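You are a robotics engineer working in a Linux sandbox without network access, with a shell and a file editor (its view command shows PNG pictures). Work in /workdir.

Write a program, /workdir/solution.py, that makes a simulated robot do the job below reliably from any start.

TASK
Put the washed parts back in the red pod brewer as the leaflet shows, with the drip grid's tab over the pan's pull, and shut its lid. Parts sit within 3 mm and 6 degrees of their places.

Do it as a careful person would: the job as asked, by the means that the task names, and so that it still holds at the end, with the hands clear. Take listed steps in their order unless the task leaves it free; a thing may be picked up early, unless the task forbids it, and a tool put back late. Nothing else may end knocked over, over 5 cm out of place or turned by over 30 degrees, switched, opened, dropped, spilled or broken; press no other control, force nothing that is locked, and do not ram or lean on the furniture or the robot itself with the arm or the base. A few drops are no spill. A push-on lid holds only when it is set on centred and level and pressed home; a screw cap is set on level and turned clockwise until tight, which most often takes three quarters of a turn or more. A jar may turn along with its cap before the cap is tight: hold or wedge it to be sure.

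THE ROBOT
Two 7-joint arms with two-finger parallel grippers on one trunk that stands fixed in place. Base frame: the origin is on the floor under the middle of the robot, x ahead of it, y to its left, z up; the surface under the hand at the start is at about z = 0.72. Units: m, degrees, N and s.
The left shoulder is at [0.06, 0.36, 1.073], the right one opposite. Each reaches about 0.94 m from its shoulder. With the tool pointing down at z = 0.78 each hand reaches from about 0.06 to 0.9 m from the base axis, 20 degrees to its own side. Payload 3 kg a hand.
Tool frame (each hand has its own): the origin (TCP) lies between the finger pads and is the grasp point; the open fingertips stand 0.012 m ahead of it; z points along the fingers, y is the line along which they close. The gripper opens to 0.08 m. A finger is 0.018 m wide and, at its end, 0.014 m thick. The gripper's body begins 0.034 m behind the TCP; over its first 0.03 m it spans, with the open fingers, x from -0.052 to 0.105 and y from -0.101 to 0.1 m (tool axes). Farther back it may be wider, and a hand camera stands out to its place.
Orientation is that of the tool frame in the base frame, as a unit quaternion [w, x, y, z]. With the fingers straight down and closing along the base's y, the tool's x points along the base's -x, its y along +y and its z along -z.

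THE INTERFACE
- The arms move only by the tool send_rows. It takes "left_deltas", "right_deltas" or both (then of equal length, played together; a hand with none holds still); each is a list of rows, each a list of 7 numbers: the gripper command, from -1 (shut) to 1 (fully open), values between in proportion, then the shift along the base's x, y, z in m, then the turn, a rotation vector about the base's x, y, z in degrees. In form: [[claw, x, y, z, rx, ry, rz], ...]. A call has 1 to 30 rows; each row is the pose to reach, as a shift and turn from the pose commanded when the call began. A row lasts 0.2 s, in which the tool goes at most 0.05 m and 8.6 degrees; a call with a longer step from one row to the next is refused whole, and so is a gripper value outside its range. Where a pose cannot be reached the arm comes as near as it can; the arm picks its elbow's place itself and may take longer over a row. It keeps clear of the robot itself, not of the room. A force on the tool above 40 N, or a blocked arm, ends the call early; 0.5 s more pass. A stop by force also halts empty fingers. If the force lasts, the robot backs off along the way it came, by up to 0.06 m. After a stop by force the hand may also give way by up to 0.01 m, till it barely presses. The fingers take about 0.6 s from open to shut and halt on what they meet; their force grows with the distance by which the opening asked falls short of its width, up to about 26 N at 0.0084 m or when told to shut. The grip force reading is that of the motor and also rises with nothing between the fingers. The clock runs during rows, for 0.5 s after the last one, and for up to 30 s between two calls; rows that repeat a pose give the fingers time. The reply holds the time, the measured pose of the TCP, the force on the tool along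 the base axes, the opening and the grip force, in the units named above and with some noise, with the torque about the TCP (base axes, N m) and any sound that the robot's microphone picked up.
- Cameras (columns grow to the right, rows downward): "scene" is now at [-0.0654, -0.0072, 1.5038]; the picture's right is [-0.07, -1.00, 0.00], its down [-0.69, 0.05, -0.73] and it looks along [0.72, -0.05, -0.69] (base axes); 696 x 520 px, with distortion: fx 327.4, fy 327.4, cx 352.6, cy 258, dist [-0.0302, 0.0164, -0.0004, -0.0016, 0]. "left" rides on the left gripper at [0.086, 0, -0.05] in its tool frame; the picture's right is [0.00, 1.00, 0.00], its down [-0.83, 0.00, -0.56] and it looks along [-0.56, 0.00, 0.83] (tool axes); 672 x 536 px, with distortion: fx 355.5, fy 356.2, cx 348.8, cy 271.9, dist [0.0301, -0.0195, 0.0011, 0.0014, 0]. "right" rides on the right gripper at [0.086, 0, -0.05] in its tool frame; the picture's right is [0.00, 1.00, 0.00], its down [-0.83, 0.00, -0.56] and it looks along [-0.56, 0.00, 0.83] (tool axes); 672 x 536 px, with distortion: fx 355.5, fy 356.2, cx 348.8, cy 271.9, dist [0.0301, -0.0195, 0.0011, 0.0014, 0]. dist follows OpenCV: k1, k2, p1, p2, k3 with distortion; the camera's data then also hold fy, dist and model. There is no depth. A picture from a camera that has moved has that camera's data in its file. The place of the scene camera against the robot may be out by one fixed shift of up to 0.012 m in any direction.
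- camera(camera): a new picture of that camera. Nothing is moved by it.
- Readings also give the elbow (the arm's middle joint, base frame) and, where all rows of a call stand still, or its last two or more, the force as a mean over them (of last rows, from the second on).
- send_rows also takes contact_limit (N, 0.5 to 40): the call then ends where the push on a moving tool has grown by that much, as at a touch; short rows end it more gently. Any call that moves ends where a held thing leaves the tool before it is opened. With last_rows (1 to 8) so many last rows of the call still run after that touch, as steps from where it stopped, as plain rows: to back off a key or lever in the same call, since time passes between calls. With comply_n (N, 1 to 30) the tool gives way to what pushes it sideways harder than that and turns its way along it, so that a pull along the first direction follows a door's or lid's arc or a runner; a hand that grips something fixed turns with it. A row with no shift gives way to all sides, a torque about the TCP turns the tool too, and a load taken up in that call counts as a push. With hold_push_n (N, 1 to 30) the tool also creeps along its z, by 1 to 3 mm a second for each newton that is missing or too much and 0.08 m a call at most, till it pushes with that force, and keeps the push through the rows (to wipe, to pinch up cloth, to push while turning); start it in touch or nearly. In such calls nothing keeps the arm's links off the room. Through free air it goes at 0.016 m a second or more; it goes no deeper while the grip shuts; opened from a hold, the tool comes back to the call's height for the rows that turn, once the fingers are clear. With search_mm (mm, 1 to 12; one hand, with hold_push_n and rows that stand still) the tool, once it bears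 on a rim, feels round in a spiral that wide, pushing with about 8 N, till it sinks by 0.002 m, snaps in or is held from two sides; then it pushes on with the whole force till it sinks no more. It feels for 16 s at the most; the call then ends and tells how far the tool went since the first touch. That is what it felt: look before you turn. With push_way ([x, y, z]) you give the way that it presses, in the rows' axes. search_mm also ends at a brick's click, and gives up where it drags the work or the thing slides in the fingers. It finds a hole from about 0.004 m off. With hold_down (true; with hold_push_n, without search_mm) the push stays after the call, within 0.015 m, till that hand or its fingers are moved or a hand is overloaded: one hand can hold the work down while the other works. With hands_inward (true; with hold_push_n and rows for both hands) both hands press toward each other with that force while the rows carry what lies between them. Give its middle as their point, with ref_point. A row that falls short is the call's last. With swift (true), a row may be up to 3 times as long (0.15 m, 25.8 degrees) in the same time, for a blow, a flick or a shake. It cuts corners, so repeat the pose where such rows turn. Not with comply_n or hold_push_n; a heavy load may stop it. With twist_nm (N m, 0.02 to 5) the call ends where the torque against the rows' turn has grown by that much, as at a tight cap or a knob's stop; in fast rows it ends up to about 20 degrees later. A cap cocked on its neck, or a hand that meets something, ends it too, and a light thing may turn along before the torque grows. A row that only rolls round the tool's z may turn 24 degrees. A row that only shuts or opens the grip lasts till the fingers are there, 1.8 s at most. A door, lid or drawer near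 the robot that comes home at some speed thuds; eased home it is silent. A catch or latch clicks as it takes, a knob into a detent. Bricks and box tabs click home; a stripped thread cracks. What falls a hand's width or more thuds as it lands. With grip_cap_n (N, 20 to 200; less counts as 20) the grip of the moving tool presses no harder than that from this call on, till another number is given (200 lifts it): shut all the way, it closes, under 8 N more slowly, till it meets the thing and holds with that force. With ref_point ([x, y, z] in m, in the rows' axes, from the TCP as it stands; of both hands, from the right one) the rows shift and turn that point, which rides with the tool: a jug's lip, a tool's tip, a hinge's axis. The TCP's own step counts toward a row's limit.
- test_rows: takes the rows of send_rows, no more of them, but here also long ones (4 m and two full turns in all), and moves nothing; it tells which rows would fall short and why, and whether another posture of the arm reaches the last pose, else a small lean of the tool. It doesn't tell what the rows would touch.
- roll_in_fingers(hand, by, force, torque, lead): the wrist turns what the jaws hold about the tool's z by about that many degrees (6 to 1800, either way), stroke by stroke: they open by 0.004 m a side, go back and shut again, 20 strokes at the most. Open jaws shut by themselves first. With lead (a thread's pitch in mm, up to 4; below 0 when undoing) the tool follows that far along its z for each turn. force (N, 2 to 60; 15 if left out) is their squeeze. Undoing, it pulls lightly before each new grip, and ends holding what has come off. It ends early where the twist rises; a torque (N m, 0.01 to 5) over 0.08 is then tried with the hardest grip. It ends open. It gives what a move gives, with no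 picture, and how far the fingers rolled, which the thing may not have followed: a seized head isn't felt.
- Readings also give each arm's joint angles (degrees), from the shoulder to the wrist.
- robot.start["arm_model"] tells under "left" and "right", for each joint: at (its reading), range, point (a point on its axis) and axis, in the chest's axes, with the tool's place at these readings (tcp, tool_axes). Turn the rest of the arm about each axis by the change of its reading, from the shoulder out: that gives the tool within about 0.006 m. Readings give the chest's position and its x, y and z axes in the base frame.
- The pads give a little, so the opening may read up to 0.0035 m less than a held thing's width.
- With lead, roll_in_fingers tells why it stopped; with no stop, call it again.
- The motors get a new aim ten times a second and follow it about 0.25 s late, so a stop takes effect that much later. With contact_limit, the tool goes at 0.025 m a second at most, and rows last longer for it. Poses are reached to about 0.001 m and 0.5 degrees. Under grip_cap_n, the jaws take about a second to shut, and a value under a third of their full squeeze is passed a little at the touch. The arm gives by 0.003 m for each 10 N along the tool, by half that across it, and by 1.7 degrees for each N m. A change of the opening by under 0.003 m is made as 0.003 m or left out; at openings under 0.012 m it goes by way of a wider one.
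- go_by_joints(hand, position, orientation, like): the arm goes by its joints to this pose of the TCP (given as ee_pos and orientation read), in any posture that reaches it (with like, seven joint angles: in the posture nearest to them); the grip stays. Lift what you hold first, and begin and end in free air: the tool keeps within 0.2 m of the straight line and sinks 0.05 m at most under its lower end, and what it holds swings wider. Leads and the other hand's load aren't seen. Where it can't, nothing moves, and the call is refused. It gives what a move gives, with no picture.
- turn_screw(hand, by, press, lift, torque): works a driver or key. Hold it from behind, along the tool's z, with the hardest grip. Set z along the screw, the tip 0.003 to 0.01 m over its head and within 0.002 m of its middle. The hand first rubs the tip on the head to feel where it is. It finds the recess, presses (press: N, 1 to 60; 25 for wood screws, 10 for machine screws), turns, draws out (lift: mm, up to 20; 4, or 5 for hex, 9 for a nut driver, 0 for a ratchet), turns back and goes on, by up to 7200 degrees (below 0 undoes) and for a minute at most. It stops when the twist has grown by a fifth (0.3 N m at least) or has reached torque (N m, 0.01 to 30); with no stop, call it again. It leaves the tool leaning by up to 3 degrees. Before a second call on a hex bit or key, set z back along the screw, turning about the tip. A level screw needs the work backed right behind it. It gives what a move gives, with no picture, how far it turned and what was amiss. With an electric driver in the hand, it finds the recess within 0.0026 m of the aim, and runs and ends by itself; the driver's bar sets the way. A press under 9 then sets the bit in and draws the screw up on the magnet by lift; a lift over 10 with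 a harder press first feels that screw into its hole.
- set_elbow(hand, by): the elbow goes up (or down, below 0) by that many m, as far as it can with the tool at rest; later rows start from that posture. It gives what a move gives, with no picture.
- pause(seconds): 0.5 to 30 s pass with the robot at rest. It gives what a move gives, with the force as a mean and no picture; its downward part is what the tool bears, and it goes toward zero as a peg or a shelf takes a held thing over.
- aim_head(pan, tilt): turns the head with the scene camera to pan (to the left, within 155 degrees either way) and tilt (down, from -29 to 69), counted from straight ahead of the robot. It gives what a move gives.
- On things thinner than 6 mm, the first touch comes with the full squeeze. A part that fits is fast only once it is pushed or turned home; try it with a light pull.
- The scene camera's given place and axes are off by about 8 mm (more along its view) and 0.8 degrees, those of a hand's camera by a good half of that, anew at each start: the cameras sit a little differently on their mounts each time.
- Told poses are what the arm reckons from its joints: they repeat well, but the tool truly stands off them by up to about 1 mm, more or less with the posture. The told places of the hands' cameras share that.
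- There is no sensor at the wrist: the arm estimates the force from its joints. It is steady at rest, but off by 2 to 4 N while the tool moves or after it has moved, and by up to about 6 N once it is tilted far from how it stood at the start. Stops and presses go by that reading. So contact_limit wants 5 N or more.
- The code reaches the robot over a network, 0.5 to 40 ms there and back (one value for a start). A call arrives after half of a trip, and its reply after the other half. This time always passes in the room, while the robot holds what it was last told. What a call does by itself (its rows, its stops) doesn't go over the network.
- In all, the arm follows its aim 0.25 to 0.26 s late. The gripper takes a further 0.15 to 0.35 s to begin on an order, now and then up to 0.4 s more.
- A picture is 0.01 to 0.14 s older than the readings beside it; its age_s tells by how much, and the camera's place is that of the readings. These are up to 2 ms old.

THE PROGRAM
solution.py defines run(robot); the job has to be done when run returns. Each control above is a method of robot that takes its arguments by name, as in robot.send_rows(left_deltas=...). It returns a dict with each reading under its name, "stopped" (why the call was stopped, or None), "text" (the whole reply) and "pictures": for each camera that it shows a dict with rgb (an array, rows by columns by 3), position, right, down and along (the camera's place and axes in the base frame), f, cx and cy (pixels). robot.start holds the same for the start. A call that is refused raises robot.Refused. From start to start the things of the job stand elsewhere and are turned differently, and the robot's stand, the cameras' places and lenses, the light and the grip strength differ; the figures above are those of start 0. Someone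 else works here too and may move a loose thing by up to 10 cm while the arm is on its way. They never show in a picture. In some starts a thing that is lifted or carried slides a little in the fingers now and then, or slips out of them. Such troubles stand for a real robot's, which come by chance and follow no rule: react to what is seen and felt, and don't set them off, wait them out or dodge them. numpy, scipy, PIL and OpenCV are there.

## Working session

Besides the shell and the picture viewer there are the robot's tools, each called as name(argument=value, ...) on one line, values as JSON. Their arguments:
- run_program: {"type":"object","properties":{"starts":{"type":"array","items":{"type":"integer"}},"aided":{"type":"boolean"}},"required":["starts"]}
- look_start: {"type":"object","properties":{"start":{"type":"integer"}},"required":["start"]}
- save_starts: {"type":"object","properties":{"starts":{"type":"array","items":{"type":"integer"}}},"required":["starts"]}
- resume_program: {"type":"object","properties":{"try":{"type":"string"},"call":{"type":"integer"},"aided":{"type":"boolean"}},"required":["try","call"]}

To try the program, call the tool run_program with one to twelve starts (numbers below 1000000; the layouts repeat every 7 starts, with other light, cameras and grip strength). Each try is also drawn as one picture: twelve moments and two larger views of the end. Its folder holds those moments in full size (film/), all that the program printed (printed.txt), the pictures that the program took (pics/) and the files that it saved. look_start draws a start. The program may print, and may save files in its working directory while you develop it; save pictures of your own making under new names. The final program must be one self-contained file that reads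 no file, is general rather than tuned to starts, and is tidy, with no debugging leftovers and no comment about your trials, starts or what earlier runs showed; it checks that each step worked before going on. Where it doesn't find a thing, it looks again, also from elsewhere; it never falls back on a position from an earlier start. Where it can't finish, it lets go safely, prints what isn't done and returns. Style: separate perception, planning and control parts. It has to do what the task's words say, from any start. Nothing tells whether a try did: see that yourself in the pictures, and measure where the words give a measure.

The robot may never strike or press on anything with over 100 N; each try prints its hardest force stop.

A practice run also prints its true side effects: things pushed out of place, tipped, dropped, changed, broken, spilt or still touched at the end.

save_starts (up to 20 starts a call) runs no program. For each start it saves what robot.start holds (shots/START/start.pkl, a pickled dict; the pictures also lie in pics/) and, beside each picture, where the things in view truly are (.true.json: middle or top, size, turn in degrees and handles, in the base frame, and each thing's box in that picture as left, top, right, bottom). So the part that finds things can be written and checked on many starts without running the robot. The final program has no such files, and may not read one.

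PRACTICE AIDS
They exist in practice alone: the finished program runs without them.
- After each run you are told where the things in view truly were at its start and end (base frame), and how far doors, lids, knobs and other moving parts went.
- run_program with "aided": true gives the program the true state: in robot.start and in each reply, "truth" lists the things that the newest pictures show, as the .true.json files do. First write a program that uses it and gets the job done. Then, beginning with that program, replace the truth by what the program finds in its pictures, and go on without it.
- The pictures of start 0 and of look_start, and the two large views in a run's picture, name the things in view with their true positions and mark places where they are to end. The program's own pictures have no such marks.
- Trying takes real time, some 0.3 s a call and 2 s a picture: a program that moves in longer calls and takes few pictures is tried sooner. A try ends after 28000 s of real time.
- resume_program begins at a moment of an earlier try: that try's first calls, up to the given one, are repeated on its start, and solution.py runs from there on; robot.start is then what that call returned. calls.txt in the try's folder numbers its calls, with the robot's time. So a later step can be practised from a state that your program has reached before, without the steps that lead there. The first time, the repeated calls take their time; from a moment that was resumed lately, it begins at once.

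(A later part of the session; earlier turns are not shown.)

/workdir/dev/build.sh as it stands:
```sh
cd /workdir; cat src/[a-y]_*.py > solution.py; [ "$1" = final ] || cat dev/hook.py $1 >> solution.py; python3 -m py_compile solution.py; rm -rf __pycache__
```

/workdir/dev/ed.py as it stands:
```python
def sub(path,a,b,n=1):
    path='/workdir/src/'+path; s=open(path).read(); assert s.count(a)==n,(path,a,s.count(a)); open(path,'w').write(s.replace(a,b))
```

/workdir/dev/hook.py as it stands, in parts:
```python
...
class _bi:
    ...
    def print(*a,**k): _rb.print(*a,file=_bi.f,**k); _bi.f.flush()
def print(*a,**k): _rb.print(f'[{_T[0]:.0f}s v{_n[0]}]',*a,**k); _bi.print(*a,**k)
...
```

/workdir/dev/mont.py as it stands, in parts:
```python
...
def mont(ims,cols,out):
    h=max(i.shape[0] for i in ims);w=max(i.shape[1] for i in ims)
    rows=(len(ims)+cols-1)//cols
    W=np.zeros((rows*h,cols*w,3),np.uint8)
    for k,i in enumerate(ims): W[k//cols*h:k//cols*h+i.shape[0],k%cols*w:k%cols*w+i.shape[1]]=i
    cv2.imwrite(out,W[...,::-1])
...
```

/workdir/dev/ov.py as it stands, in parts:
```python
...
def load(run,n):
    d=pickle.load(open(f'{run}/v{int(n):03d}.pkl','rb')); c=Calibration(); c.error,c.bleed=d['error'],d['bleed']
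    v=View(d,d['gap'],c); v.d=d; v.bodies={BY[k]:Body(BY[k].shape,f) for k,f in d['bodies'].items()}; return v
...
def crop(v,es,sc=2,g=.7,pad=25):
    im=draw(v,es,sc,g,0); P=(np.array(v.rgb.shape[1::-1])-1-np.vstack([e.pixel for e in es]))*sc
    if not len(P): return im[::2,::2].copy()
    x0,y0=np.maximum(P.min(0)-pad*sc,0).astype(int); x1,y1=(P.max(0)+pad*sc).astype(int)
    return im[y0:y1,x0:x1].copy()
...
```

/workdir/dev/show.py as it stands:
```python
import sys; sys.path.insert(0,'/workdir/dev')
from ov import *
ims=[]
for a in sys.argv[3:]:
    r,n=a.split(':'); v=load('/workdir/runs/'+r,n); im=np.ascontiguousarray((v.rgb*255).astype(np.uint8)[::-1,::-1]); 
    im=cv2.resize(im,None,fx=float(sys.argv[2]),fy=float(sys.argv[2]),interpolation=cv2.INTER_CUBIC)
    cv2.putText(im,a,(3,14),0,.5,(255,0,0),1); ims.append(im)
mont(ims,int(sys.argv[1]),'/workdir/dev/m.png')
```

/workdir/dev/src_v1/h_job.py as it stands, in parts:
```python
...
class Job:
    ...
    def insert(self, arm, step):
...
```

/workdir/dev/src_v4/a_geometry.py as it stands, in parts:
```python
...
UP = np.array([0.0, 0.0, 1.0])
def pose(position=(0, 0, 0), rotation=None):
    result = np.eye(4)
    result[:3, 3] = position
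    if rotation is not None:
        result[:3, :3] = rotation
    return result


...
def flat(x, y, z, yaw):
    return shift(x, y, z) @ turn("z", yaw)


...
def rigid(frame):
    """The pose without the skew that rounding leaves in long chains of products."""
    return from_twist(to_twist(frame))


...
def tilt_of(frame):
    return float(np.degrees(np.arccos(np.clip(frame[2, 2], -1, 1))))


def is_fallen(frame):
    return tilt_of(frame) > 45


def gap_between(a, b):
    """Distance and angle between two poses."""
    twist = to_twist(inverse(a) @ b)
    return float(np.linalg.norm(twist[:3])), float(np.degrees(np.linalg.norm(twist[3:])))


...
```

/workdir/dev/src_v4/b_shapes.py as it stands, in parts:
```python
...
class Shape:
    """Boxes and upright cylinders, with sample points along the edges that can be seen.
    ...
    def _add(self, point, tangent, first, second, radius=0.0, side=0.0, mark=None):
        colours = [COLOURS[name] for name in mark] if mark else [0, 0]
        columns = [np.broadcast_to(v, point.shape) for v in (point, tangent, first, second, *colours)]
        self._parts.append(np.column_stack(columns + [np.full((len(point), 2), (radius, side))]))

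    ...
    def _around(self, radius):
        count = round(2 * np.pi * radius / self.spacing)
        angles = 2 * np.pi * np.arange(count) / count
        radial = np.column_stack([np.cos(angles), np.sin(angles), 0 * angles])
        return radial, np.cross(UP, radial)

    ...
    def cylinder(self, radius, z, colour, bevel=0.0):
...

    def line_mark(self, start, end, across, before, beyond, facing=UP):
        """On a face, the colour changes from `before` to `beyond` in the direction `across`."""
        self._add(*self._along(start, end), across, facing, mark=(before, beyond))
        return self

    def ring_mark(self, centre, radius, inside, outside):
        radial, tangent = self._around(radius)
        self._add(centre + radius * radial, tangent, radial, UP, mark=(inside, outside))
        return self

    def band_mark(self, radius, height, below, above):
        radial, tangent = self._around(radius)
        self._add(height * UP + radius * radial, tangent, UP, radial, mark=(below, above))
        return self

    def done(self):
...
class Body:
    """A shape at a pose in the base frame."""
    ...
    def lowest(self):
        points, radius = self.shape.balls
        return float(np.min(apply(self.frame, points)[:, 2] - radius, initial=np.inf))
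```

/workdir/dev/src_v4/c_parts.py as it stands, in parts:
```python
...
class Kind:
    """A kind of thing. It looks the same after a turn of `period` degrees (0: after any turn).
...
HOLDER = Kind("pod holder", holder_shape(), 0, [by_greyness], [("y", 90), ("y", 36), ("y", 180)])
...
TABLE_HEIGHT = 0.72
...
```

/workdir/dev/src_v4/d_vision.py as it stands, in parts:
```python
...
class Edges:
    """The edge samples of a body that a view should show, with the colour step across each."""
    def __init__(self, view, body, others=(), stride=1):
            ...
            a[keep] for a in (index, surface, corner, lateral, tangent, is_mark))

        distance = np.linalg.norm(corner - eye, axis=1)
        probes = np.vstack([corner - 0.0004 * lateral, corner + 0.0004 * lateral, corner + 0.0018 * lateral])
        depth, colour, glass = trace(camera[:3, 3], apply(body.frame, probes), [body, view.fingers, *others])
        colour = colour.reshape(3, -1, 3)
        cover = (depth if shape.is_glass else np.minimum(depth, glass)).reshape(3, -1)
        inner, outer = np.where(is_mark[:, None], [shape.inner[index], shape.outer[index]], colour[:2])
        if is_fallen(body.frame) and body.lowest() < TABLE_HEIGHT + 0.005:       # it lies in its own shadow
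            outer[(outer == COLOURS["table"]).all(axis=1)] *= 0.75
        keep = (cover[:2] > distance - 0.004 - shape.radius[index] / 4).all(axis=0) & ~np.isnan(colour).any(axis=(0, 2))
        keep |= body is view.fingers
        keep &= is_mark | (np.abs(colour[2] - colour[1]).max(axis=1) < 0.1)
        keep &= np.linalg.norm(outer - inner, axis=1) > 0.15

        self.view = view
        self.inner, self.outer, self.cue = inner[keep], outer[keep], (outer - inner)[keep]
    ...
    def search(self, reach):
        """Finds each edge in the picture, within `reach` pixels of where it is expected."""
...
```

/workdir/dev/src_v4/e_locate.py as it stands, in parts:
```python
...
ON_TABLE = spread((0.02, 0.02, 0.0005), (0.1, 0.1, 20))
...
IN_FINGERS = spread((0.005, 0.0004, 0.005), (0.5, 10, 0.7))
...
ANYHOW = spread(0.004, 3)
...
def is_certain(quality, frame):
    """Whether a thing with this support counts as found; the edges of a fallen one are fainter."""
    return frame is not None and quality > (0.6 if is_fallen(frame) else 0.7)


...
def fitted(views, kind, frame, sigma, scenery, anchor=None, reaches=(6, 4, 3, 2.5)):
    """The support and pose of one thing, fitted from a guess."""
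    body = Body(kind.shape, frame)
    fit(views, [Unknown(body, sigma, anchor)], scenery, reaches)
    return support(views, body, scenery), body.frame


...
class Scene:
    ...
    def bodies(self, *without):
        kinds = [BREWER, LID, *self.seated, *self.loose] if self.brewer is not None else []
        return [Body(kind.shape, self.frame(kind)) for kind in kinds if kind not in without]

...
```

View /workdir/dev/m.png

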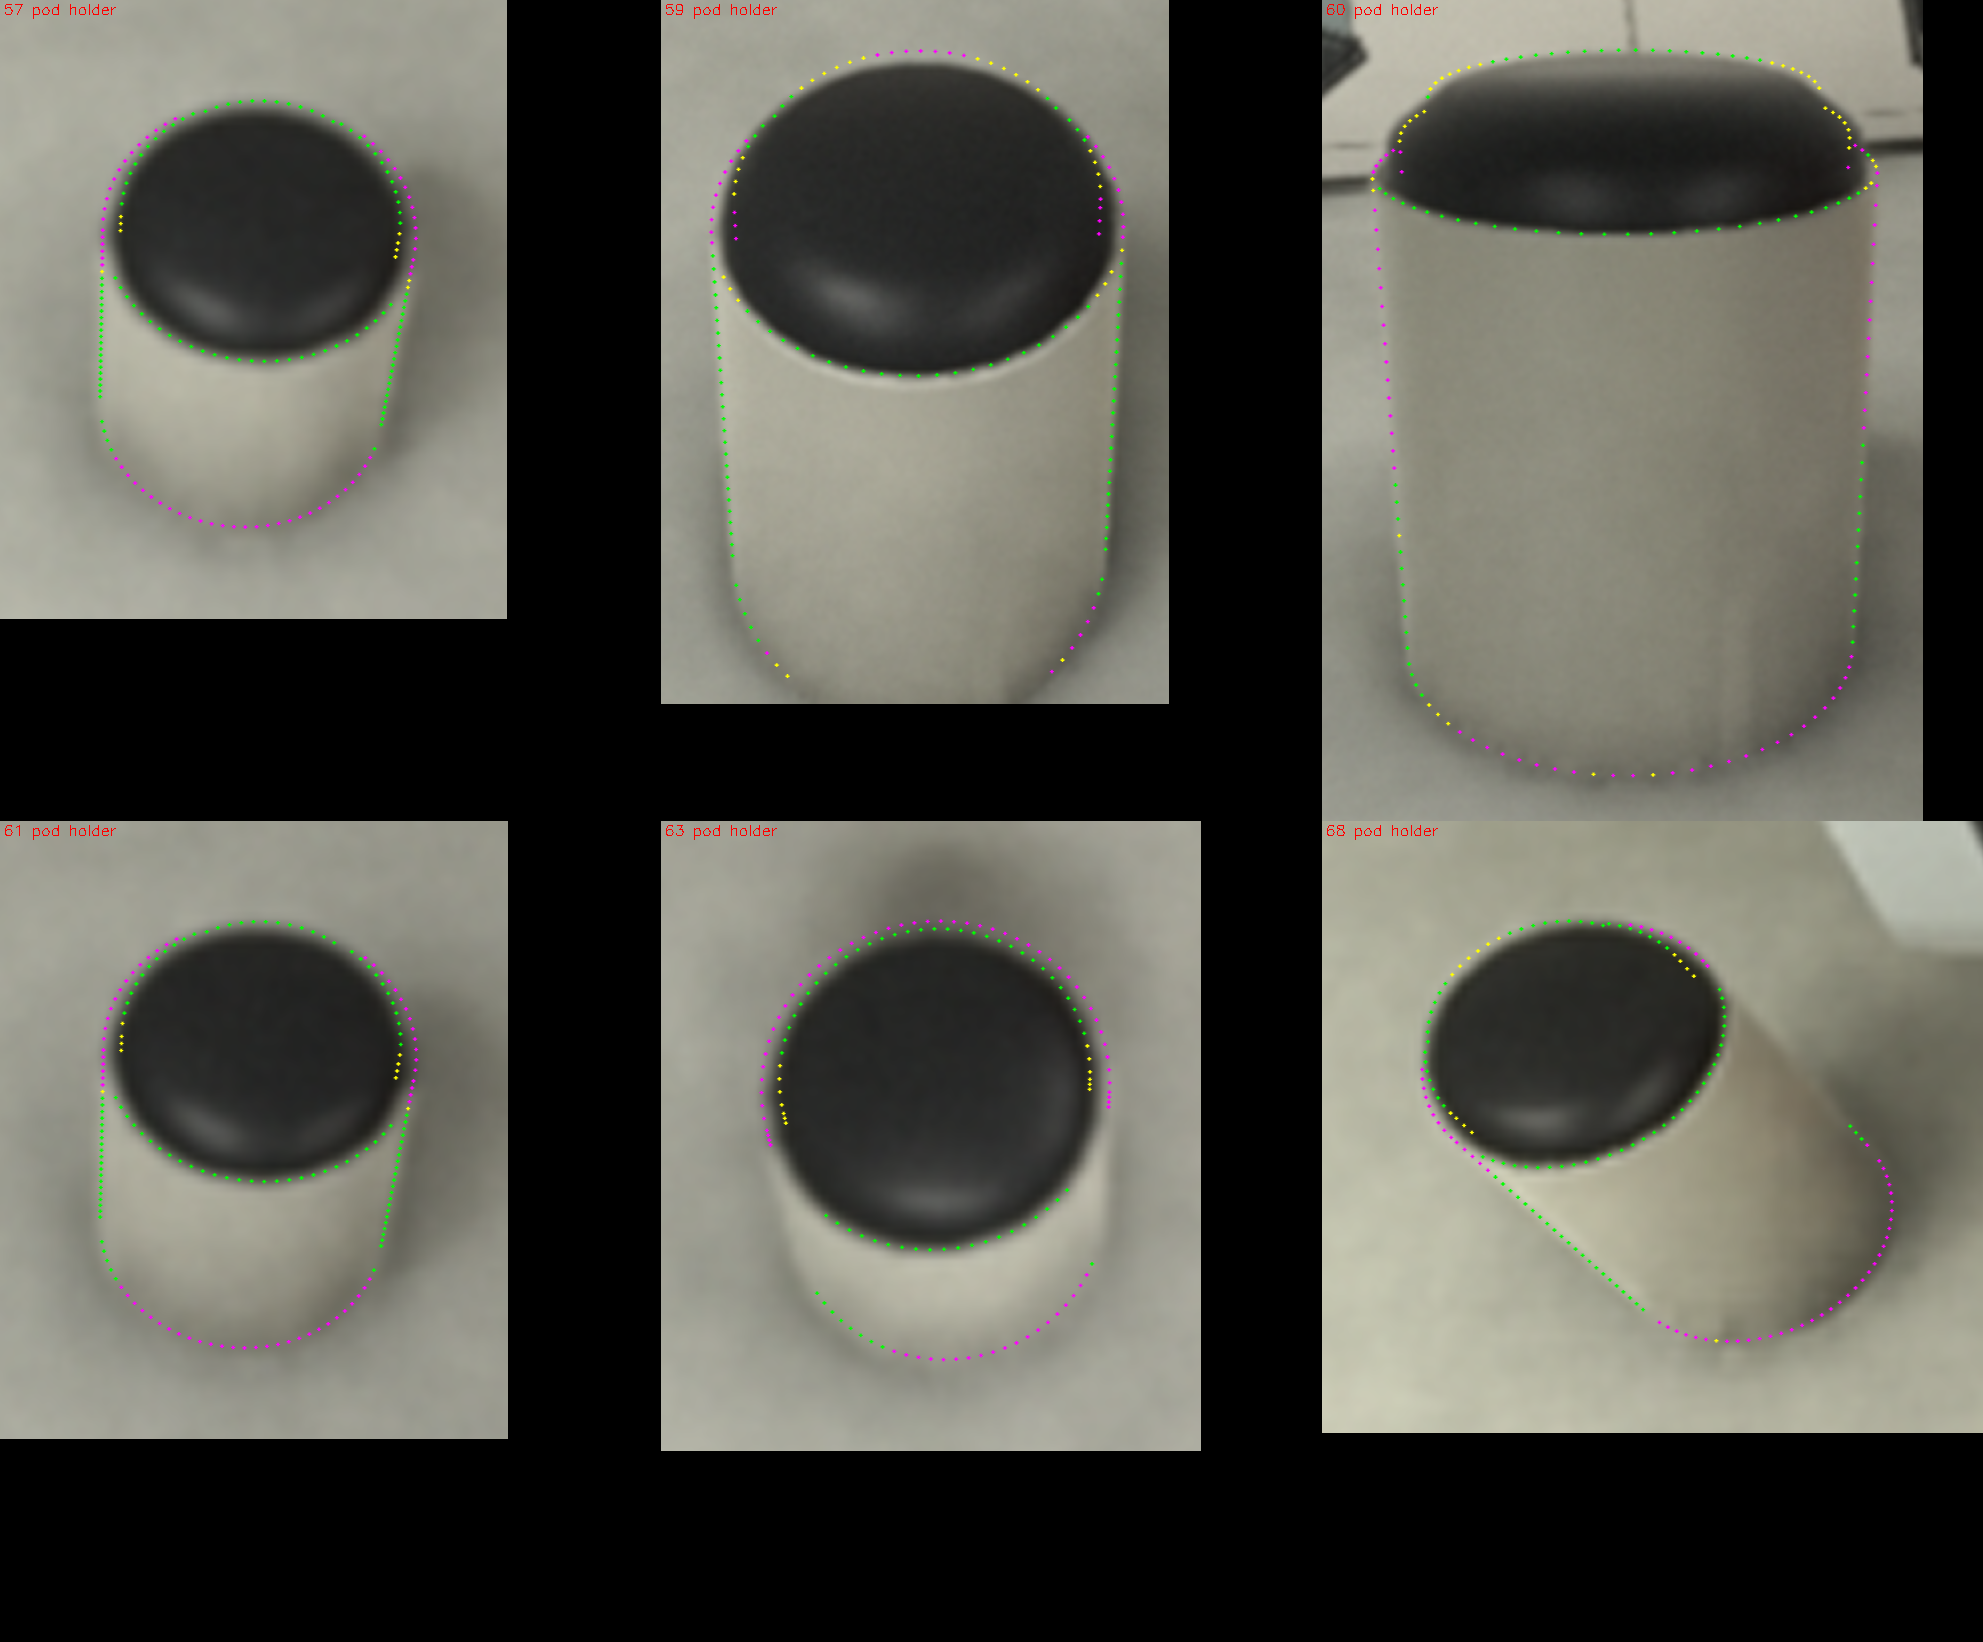

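```bash
cd /workdir && python3 - <<'EOF'
import sys; sys.path.insert(0,'dev')
from ed import sub
sub('b_shapes.py','''    def line_mark(self''','''    def bowl(self, radius, rounding, top, colour):
        """A flat bottom with a widely rounded edge, as a stack of discs that ends at `top`."""
        for angle in np.radians((12, 36, 58, 78)):
            reach, height = radius - rounding * (1 - np.sin(angle)), rounding * (1 - np.cos(angle))
            self.solids.append((True, np.array([-reach, -reach, height]), np.array([reach, reach, top]), colour))
            radial, tangent = self._around(reach)
            self._add(reach * radial + height * UP, tangent, radial, -UP)
        return self

    def line_mark(self''')
EOF
cat dev/core.py | head -20
cat > dev/t17.py <<'EOF'
import sys; sys.path.insert(0,'/workdir/dev')
from ov import *
run='/workdir/runs/027_start53'
V=[load(run,n) for n in (57,59,60,61,62,63,64,68)]
def mk(R,b,br=0.0254,bz=.008):
    shape = Shape(0.002).cylinder(0.0254, (0.008, 0.0641), "cream", 0.0006).bowl(R,b,0.012,"black")
    return Kind("pod holder",shape.band_mark(br, bz, "black", "cream").ring_mark((0, 0, 0.0641), 0.0213, "shade", "cream").done(),0,[by_greyness],[("y", 90), ("y", 36), ("y", 180)])
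for R in (.024,.0245,.025,.0254):
  for b in (.008,.009,.010,.011):
    K=mk(R,b); F0=flat(0.7575,0.2268,0.72,0)@K.rests[3]
    qs=[fitted([v],K,F0,ON_TABLE,[x for k,x in v.bodies.items() if k is not HOLDER],pose(F0[:3,3]))[0] for v in V]
    print(R,b,np.round(qs,2),round(np.mean(qs),3),len(K.shape.point))
EOF
python3 dev/t17.py
```

```text
import sys,glob,pickle,json,os,time
sys.path.insert(0,'/workdir/dev')
for f in sorted(glob.glob('/workdir/src/[a-y]_*.py')): exec(compile(open(f).read(),f,'exec'))
from mont import mont,gam
KINDS={'red pod brewer':BREWER,'pod holder':HOLDER,'slim water tank':TANK,'water filter':FILTER,'tank cover':COVER,'black drip pan':PAN,'drip grid':GRID}
OFF={BREWER:(0,.036),PAN:(.0125,0)}
F=np.array([1e3]*3+[57.296]*3)
def true_frames(things):
    things=things["things"] if isinstance(things,dict) else things
    return {KINDS[t['name']]:flat(*t['centre'][:2],t['foot_top_z'][0],t['yaw']+90)@shift(*OFF.get(KINDS[t['name']],(0,0))) for t in things if t['name'] in KINDS}
def draw(view,edges,sc=2,g=.7,h=260):
    im=cv2.resize(gam((view.rgb*255).astype(np.uint8),g),None,fx=sc,fy=sc,interpolation=cv2.INTER_CUBIC)
    for e in edges:
        for i,p in enumerate(e.pixel):
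            q=(p+.5)*sc-.5; ok=e.found[i] and abs(e.offset[i])<1
            cv2.circle(im,tuple(np.round(q*8).astype(int)),10,(0,255,0) if ok else ((255,255,0) if e.found[i] else (255,0,255)),-1,cv2.LINE_AA,3)
    if h:
        P=np.vstack([e.pixel for e in edges]); c=(P.min(0)+P.max(0))/2*sc
        c=np.clip(c,h,np.array(im.shape[1::-1])-h).astype(int); im=im[c[1]-h:c[1]+h,c[0]-h:c[0]+h]
    return np.ascontiguousarray(im[::-1,::-1])
0.024 0.008 [0.68 0.6  0.56 0.68 0.62 0.57 0.67 0.66] 0.629 628
0.024 0.009 [0.66 0.65 0.58 0.67 0.66 0.56 0.67 0.62] 0.634 624
0.024 0.01 [0.59 0.7  0.52 0.6  0.63 0.56 0.63 0.61] 0.604 620
0.024 0.011 [0.55 0.64 0.49 0.56 0.59 0.44 0.57 0.56] 0.55 615
0.0245 0.008 [0.57 0.58 0.48 0.57 0.59 0.45 0.58 0.56] 0.548 634
0.0245 0.009 [0.68 0.65 0.54 0.64 0.61 0.52 0.65 0.64] 0.619 630
0.0245 0.01 [0.63 0.7  0.59 0.64 0.65 0.57 0.65 0.63] 0.631 625
0.0245 0.011 [0.6  0.72 0.52 0.6  0.62 0.47 0.64 0.6 ] 0.596 622
0.025 0.008 [0.63 0.54 0.46 0.64 0.62 0.57 0.62 0.54] 0.577 641
0.025 0.009 [0.6  0.59 0.51 0.61 0.59 0.55 0.6  0.69] 0.592 636
0.025 0.01 [0.66 0.67 0.56 0.67 0.66 0.45 0.66 0.65] 0.622 633
0.025 0.011 [0.66 0.72 0.59 0.67 0.65 0.49 0.66 0.62] 0.633 627
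0.0254 0.008 [0.63 0.54 0.39 0.65 0.6  0.54 0.63 0.57] 0.568 645
0.0254 0.009 [0.63 0.54 0.46 0.64 0.6  0.56 0.64 0.73] 0.598 641
0.0254 0.01 [0.74 0.56 0.54 0.71 0.69 0.64 0.73 0.73] 0.668 637
0.0254 0.011 [0.61 0.65 0.54 0.61 0.63 0.45 0.64 0.61] 0.593 633
```

```bash
cd /workdir && cat > dev/t17b.py <<'EOF'
exec(open('/workdir/dev/t17.py').read().split('for R in')[0])
K=mk(.0245,.0095); F0=flat(0.7575,0.2268,0.72,0)@K.rests[3]
ims=[]
for n in (57,59,60,63,64,68):
    v=load(run,n); sc=[x for k,x in v.bodies.items() if k is not HOLDER]
    q,f=fitted([v],K,F0,ON_TABLE,sc,pose(F0[:3,3]))
    e=Edges(v,Body(K.shape,f),sc).search(2.5); print(n,q,len(e))
    ims.append(crop(v,[e],4 if n in (59,60) else 8,1,8))
mont(ims,3,'/workdir/dev/m.png')
EOF
python3 dev/t17b.py
```

```text
57 0.656084656084656 189
59 0.6774193548387096 155
60 0.5668449197860963 187
63 0.5636363636363636 165
64 0.6614583333333334 192
68 0.6282051282051282 156
```

View /workdir/dev/m.png

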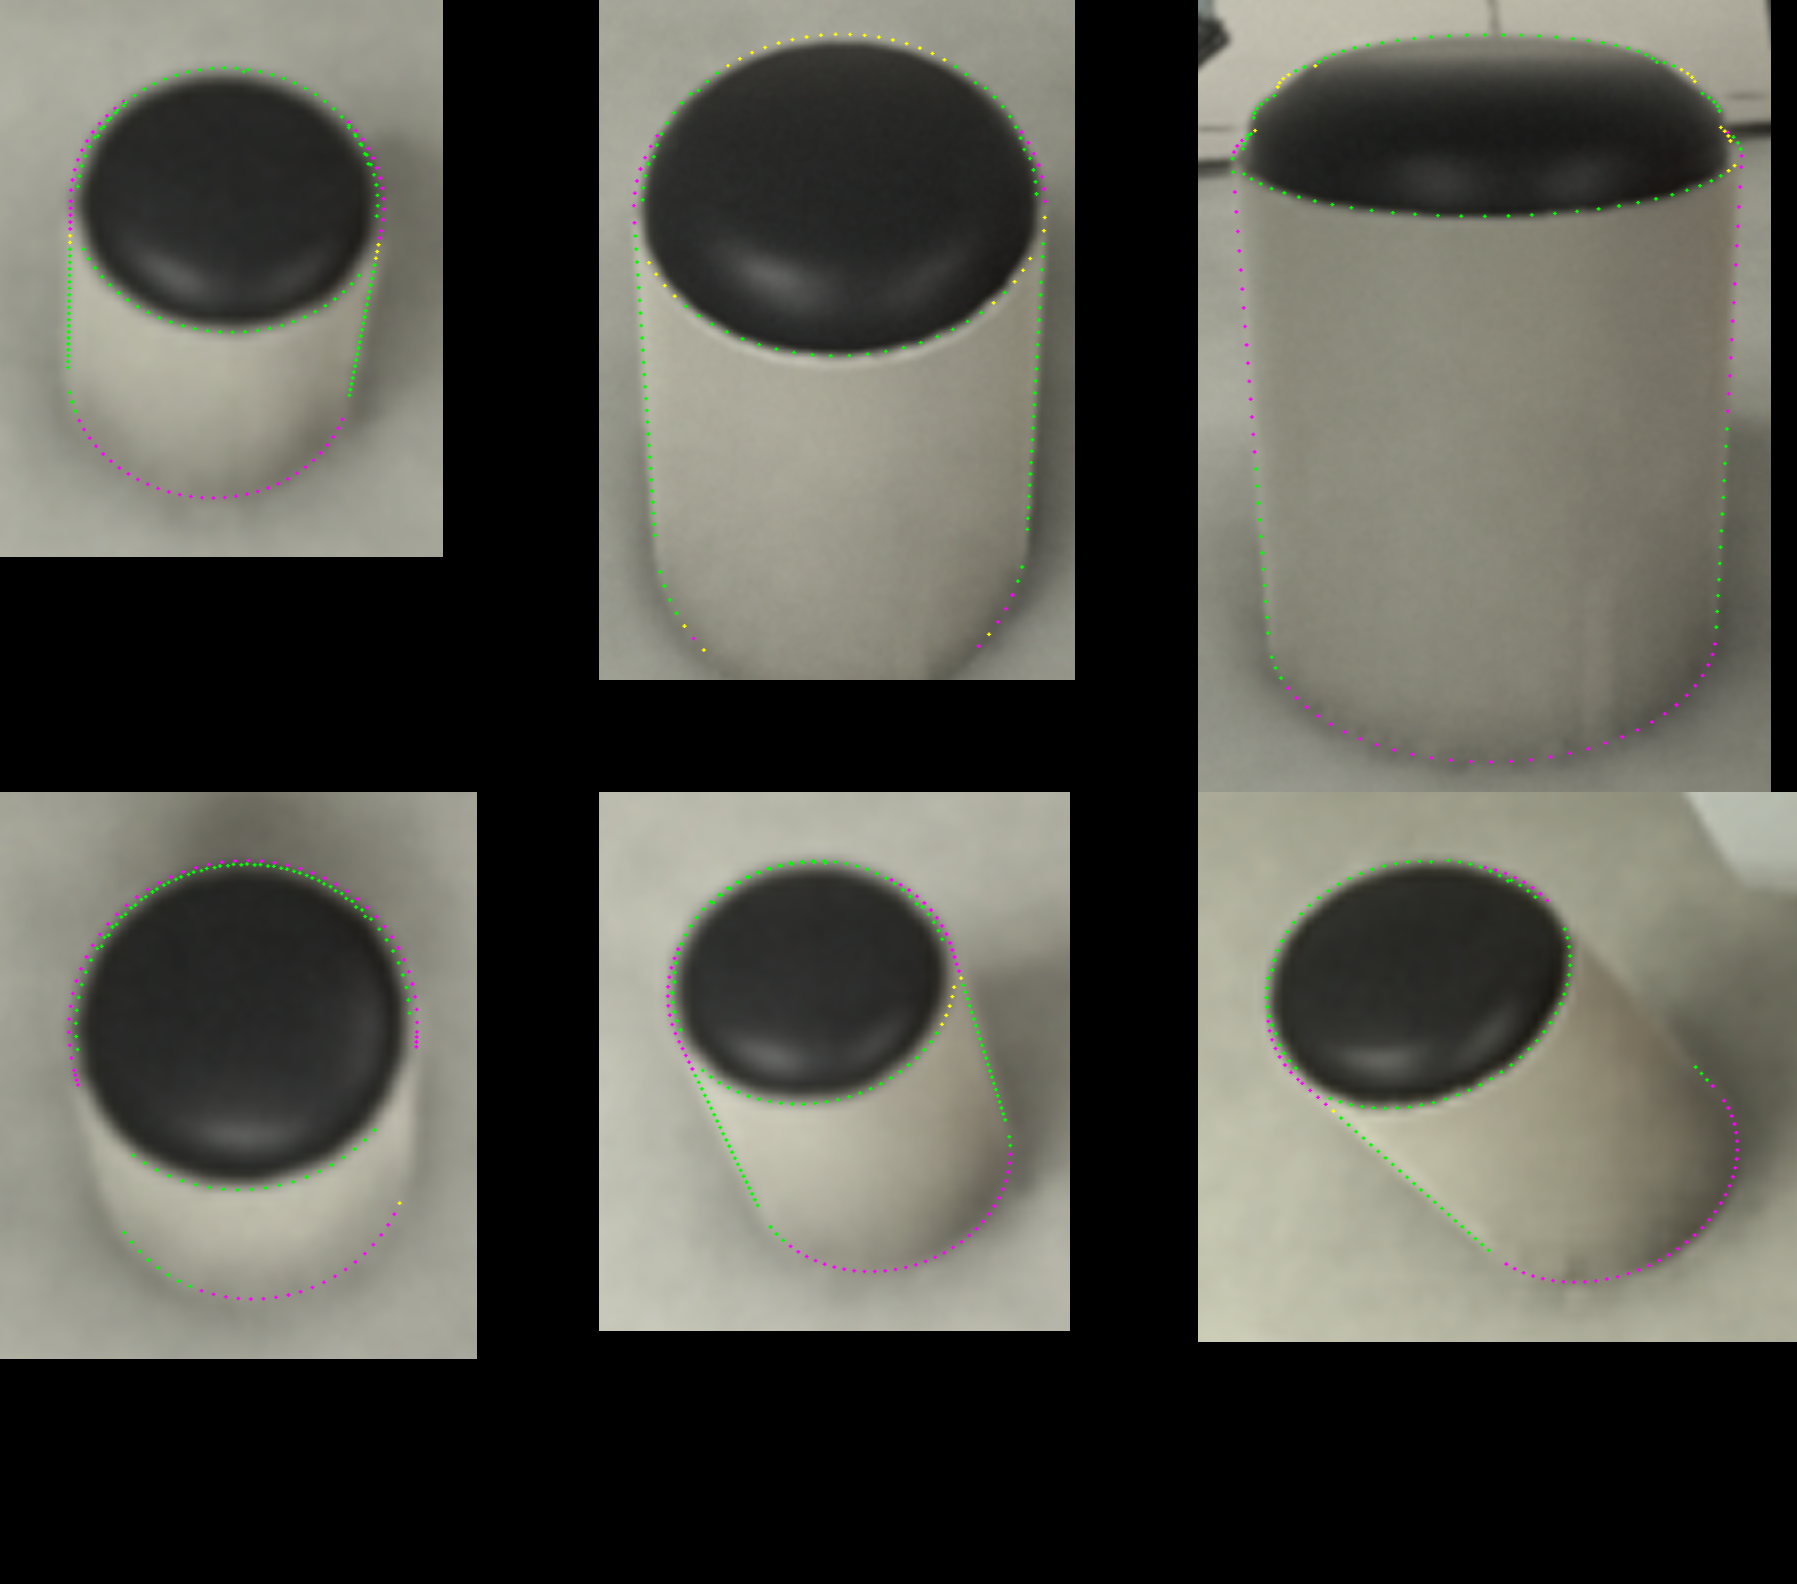

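```bash
cd /workdir && python3 - <<'EOF'
import sys; sys.path.insert(0,'dev')
from ed import sub
sub('a_geometry.py','''def gap_between(a, b):''','''def is_lying(frame):
    return 45 < tilt_of(frame) < 135


def gap_between(a, b):''')
sub('d_vision.py','''if is_fallen(body.frame) and body.lowest() < TABLE_HEIGHT + 0.005:       # it''','''if is_lying(body.frame) and body.lowest() < TABLE_HEIGHT + 0.005:        # it''')
sub('e_locate.py','''the edges of a fallen one are fainter."""
    return frame is not None and quality > (0.6 if is_fallen(frame) else 0.7)''','''the edges of a lying one are fainter."""
    return frame is not None and quality > (0.6 if is_lying(frame) else 0.7)''')
EOF
python3 dev/t17.py; grep -l "tilt 90" runs/*/log.txt | while read f; do grep -l "PLAN pod holder at [^:]*tilt [1-9][0-9]" $f; done
```

```text
0.024 0.008 [0.99 0.6  0.84 0.93 0.8  1.   0.9  0.97] 0.879 628
0.024 0.009 [1.   0.65 0.91 0.99 0.97 1.   0.98 1.  ] 0.936 624
0.024 0.01 [1.   0.81 0.84 1.   0.99 1.   1.   1.  ] 0.954 620
0.024 0.011 [0.94 0.65 0.77 0.94 0.99 0.85 0.98 0.96] 0.885 615
0.0245 0.008 [0.68 0.52 0.84 0.68 0.7  0.77 0.69 0.74] 0.703 634
0.0245 0.009 [0.94 0.68 0.85 0.82 0.75 0.81 0.89 1.  ] 0.844 630
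0.0245 0.01 [1.   0.79 0.9  1.   0.99 1.   0.99 1.  ] 0.958 625
0.0245 0.011 [1.   0.75 0.89 0.99 1.   0.94 1.   1.  ] 0.946 622
0.025 0.008 [0.72 0.42 0.84 0.72 0.71 0.8  0.72 0.69] 0.703 641
0.025 0.009 [0.7  0.59 0.83 0.7  0.68 0.8  0.7  0.9 ] 0.737 636
0.025 0.01 [1.   0.73 0.84 0.99 0.97 0.77 0.92 1.  ] 0.902 633
0.025 0.011 [0.99 0.84 0.91 0.96 0.99 0.98 0.97 1.  ] 0.957 627
0.0254 0.008 [0.66 0.34 0.74 0.67 0.64 0.68 0.69 0.72] 0.643 645
0.0254 0.009 [0.67 0.38 0.8  0.67 0.62 0.69 0.7  0.77] 0.663 641
0.0254 0.01 [0.63 0.59 0.81 0.63 0.69 0.77 0.84 0.93] 0.735 637
0.0254 0.011 [0.84 0.74 0.88 0.8  0.97 0.72 0.92 1.  ] 0.859 633
runs/023_start39/log.txt
runs/026_start48/log.txt
runs/027_start53/log.txt
runs/027_start64/log.txt
```

```bash
cd /workdir && cat > dev/t18.py <<'EOF'
exec(open('/workdir/dev/t17.py').read().split('for R in')[0])
KS=[HOLDER,mk(.0245,.010),mk(.0245,.010,.025),mk(.0247,.0105,.025)]
import collections
res=collections.defaultdict(list)
for run in sorted(glob.glob('/workdir/runs/02[3-7]_*')):
    for f in sorted(glob.glob(run+'/v*.pkl'))[::-1][:16]:
        n=int(f[-7:-4]); d=pickle.load(open(f,'rb'))
        if 'pod holder' not in d['bodies'] or d['bodies'].get('brewer') is None: continue
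        fr=rigid(d['bodies']['pod holder'])
        v=load(run,n); sc=[x for k,x in v.bodies.items() if k is not HOLDER]
        if len(Edges(v,Body(HOLDER.shape,fr),sc))<50: continue
        held=d['load']=='pod holder'
        cls='held' if held else 'seated' if 'pod holder' in d['seated'] else 'lying' if is_lying(fr) else 'head' if is_fallen(fr) else 'upright'
        if held and d['side']!='left': continue
        r=[fitted([v],K,fr,IN_FINGERS if held else ANYHOW if cls=='seated' else ON_TABLE,sc,v.tool if held else pose(fr[:3,3])) for K in KS]
        if max(q for q,_ in r)>.5: res[cls].append([q for q,_ in r]+[gap_between(r[0][1],x)[0]*1e3 for _,x in r[1:]])
for k,a in res.items():
    a=np.array(a); print(k,len(a),'mean',a.mean(0),'p10',np.percentile(a[:,:4],10,axis=0),'min',a[:,:4].min(0))
EOF
time python3 dev/t18.py
```

```text
seated 74 mean [0.98 0.98 0.98 0.98 0.   0.   0.  ] p10 [0.94 0.94 0.94 0.94] min [0.92 0.92 0.92 0.92]
held 109 mean [0.88 0.89 0.89 0.89 0.11 0.27 0.26] p10 [0.73 0.72 0.73 0.75] min [0.56 0.56 0.56 0.56]
upright 90 mean [0.99 0.99 0.99 0.99 0.02 0.55 0.54] p10 [1. 1. 1. 1.] min [0.8  0.83 0.84 0.81]
lying 6 mean [0.74 0.85 0.85 0.83 0.23 0.22 0.24] p10 [0.64 0.78 0.76 0.76] min [0.6  0.75 0.75 0.75]
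head 2 mean [0.63 0.84 0.93 0.9  1.94 2.45 2.58] p10 [0.53 0.8  0.91 0.89] min [0.51 0.79 0.91 0.89]
real	0m45.182s
user	0m44.850s
sys	0m0.336s
```

```bash
cd /workdir && python3 - <<'EOF'
import sys; sys.path.insert(0,'dev')
from ed import sub
sub('c_parts.py','''    shape = Shape(0.002).cylinder(0.0254, (0.008, 0.0641), "cream", 0.0006)
    shape.cylinder(0.0225, (0.004, 0.012), "black", 0.001).cylinder(0.0195, (0, 0.008), "black", 0.001)
''','''    shape = Shape(0.002).cylinder(0.0254, (0.008, 0.0641), "cream", 0.0006).bowl(0.0245, 0.010, 0.012, "black")
''')
EOF
cat dev/mkresume.py; grep -n "" runs/027_start53/calls.txt | sed -n '188,204p' | cut -c1-170; grep -n "v5[4-7] " runs/027_start53/log.txt | cut -c1-250
```

```text
"""python3 dev/mkresume.py RUN N 'code' -> dev/x.py : restores the state saved with view N, prints the call number of that view"""
import sys,pickle,glob,re
run,n,code=sys.argv[1],int(sys.argv[2]),sys.argv[3]
D=[pickle.load(open(f,'rb')) for f in sorted(glob.glob(run+'/v*.pkl'))]
d=D[n-1]; cal={x['side']:(x['error'].tolist(),float(x['bleed'])) for x in D[:max(n,12)]}
open('/workdir/dev/x.py','w').write(f'''
def run(robot):
    J=Job(robot); S=J.scene; BY={{k.name:k for k in (BREWER,PAN,GRID,TANK,FILTER,COVER,HOLDER,LID)}}
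    for s,(e,b) in {cal!r}.items(): J.arms[s].calibration.error,J.arms[s].calibration.bleed=np.array(e),b
    B={ {k:v.tolist() for k,v in d['bodies'].items()}!r}; S.table={float(d['table'])}; S.brewer=np.array(B.pop('brewer')); B.pop('lid')
    for k,f in B.items():
        if k in {d['seated']!r}: S.seated[BY[k]]=inverse(S.brewer)@np.array(f)
        else: S.loose[BY[k]]=np.array(f)
'''+''.join('    '+l+'\n' for l in code.split('\n')))
L=[l for l in open(run+'/calls.txt') if 'camera' in l]
print(L[n-1])
188:188 357.0 s send_rows
189:189 358.7 s send_rows
190:190 358.7 s camera
191:191 360.6 s send_rows
192:192 360.6 s camera
193:193 361.9 s send_rows
194:194 364.6 s send_rows
195:195 366.4 s send_rows
196:196 367.6 s send_rows
197:197 371.9 s send_rows
198:198 373.8 s send_rows
199:199 376.9 s send_rows
200:200 376.9 s camera
201:201 378.7 s send_rows
202:202 379.9 s send_rows
203:203 379.9 s camera
204:204 392.0 s send_rows
120:[v54 t=359] follow pod holder True 1.00 [-0.2 -0.1 -0.5 -1.1]
121:[v55 t=361] follow pod holder True 1.00 [-0.  -0.1  0.2 -0.4]
127:[v56 t=377] track True 0.83 (0.7082,-0.0018,0.7196) yaw 12.2 tilt 0
128:[v57 t=380] inplace pod holder 0.0
```

```bash
cd /workdir && python3 dev/mkresume.py runs/027_start53 56 "J.surveyed={'left','right'}; S.loose.pop(HOLDER,None)
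J.insist(J.fit_part,STEPS[5]); J.insist(J.shut_lid); J.withdraw()" && bash dev/build.sh dev/x.py
```

```text
200 376.9 s camera
```

resume_program(try="027_start53", call=200, aided=true)

```text
start 53: the program ran to its end; ended at 528 s after 68 calls; force stops 0; side effects: none; picture: runs/028_start53/film.png
truly, at the start (base frame, m): red pod brewer middle [0.714, -0.038, 0.833], turned -78.0 degrees; pod holder middle [0.733, 0.121, 0.752], turned -91.0 degrees; slim water tank middle [0.835, -0.437, 0.8], turned -80.0 degrees; water filter middle [0.717, -0.214, 0.793], turned -69.0 degrees; tank cover middle [0.915, -0.229, 0.733], turned -3.0 degrees; black drip pan middle [0.679, 0.223, 0.733], turned -91.0 degrees; drip grid middle [0.84, 0.257, 0.73], turned -65.0 degrees; red pod brewer lid middle [0.736, 0.004, 0.992], turned to 105.0 degrees (shut 0.0, open 105.0)
truly, at the end (base frame, m): red pod brewer middle [0.711, -0.037, 0.833], turned -78.0 degrees; slim water tank middle [0.762, -0.085, 0.812], turned -78.0 degrees; water filter middle [0.763, -0.085, 0.809], turned -13.0 degrees; tank cover middle [0.763, -0.085, 0.898], turned -77.0 degrees; black drip pan middle [0.638, -0.017, 0.745], turned -78.0 degrees; drip grid middle [0.652, -0.015, 0.762], turned -78.0 degrees; red pod brewer lid middle [0.667, -0.01, 0.939], turned to -0.0 degrees (shut 0.0, open 105.0)
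truly, parts that move: red pod brewer lid turns from 0 (shut) to 105 (open) degrees: 105 at the start, 0 to 105 on the way, -0 at the end
[420s v3] Setback: the pod holder slipped out of the fingers.
```

```bash
cd /workdir && cut -c1-220 runs/028_start53/log.txt; python3 dev/show.py 4 .6 $(for i in 2 3 5 6 7 8 10 11; do echo 028_start53:$i; done)
```

```text
[v1 t=380] inplace pod holder 0.0
find pod holder 0.32 (0.7545,0.2275,0.7200) yaw -0.1 tilt 0 0.8s
find pod holder 0.23 (0.9997,0.0551,0.7454) yaw -79.8 tilt 90 4.2s
find pod holder 0.60 (0.7901,0.2291,0.7304) yaw -179.5 tilt 36 3.8s
find pod holder 1.00 (0.7578,0.2269,0.7840) yaw 179.9 tilt 180 0.7s

PLAN pod holder at (0.7578,0.2269,0.7840) yaw 179.9 tilt 180: ('pod holder', 'left', 'w 0.051 heading -0 lean 35 stop', '(0.6190,0.2275,0.7454) yaw -138.9 tilt 90') 1.7s
[v2 t=396] follow pod holder True 0.81 [0.4 0.1 0.2 1.4]
[v3 t=398] follow pod holder True 0.89 [ 1.9 -0.1 -0.6  0.5]
  feel False [ 0.3  1.3 -0.4] short [ 0.7 -0.  -0.2]
  gap 0.0502 41.2
<<stop 420.5 stopped in row 11 (left hand): the held thing left the tool; the commanded pose is now the measured one at [0.631, 0.24, 0.821] >>
<< 420.5 ['heard: thud'] >>
Setback: the pod holder slipped out of the fingers.
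[v4 t=430] track True 0.83 (0.7066,-0.0023,0.7194) yaw 11.8 tilt 0
[v5 t=434] inplace pod holder 0.0
find pod holder 0.94 (0.6158,0.2056,0.7198) yaw 0.1 tilt 0 0.8s

PLAN pod holder at (0.6158,0.2056,0.7198) yaw 0.1 tilt 0: ('pod holder', 'left', 'w 0.051 heading 0 lean 15 stop', None) 0.4s
[v6 t=439] follow pod holder True 0.98 [-0.2 -0.3 -0.5 -1. ]
[v7 t=441] follow pod holder True 1.00 [ 0.  -0.1  0.4  0.3]
  feel False [ 0.1 -0.2 -1. ] short [ 0.2  0.2 -0.2]
  gap 0.049 41.5
TRY pod holder
[v8 t=456] (brewer 0.82 [ 0.3 -0.2  0.4]) held 0.93 hold [ 0.  -0.1 -0.6 -0.4 -0.1  0. ] at [-0.9  0.2 68.4  0.3  0.2 -0.5] ERR [-0.4  0.1 -0.5] tilt 0.4/0
  feel False [ 1.   1.8 -1.9] short [ 0.  -0.1 -0.3]
[v9 t=458] (brewer 0.86 [-0.3  0.2 -0.3]) held 0.91 hold [ 0.  -0.1 -0.6 -0.4 -0.1  0. ] at [ 0.2 -0.3 56.7  0.3  0.2 -0.5] ERR [-0.5 -0.  -0.5] tilt 0.4/0
  feel False [ 0.4  1.7 -1.4] short [0.7 0.4 0.9]
[v10 t=462] (brewer 0.67 [ 0.1 -0.2  0.2]) held 0.71 hold [-0.1 -0.1 -0.5 -0.4 -0.2 -0. ] at [ 1.   0.2  8.5  0.2 -0.4  0. ] ERR [-0.1 -0.5 -0.5] tilt 0.5/0
  feel True [-1.1  3.  -0.5] short [-0.5  0.3  4.5]
  press 12 [-3.2  5.2 11.7] z 0.9457
<<short left 8 mm 0.2 deg goal (0.6773,-0.0087,0.9677) yaw -168.0 tilt 165 heading 12 stretch 0.598 [24.7, 31.4, 9.3, 94.1, -21.5, 45.6, 57.9] >>
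[v11 t=480] (brewer 0.81 [-0.   0.3 -0.2]) placed pod holder 0.95 [ 0.6 -0.1  0.2 -0.   0.4 -0. ] ERR [-1.1 -0.5  0.1] tilt 0.4/0
placed pod holder 0.94 [ 1.2 -0.1  0.   0.   0.  -0. ] ERR [-0.7 -0.4 -0.1] tilt 0.1/0
[v12 t=486] track True 0.78 (0.7065,-0.0022,0.7198) yaw 12.0 tilt 0
lid read True 105.4
  feel False [ 0.6  1.8 -2.4] short [-0.2  0.3 -0.1]
  gap 0.0441 41.5
  feel False [ 6.5 -1.1 -4. ] short [ 2.   1.  -0.3]
  feel False [ 3.   2.9 -0.1] short [0.3 0.8 2.6]
  feel True [-2.  -1.1  0.3] short [0.2 1.  5.5]
  press 15 [-5.7  2.4 15.7] z 0.9432
<<short left 9 mm 0.1 deg goal (0.6007,-0.0242,0.9914) yaw -167.9 tilt 165 heading 12 stretch 0.551 [30.0, 20.8, 8.1, 106.8, -21.2, 44.6, 63.6] >>
[v13 t=523] track True 0.75 (0.7030,-0.0018,0.7197) yaw 12.4 tilt 0
lid read True 0.1
```

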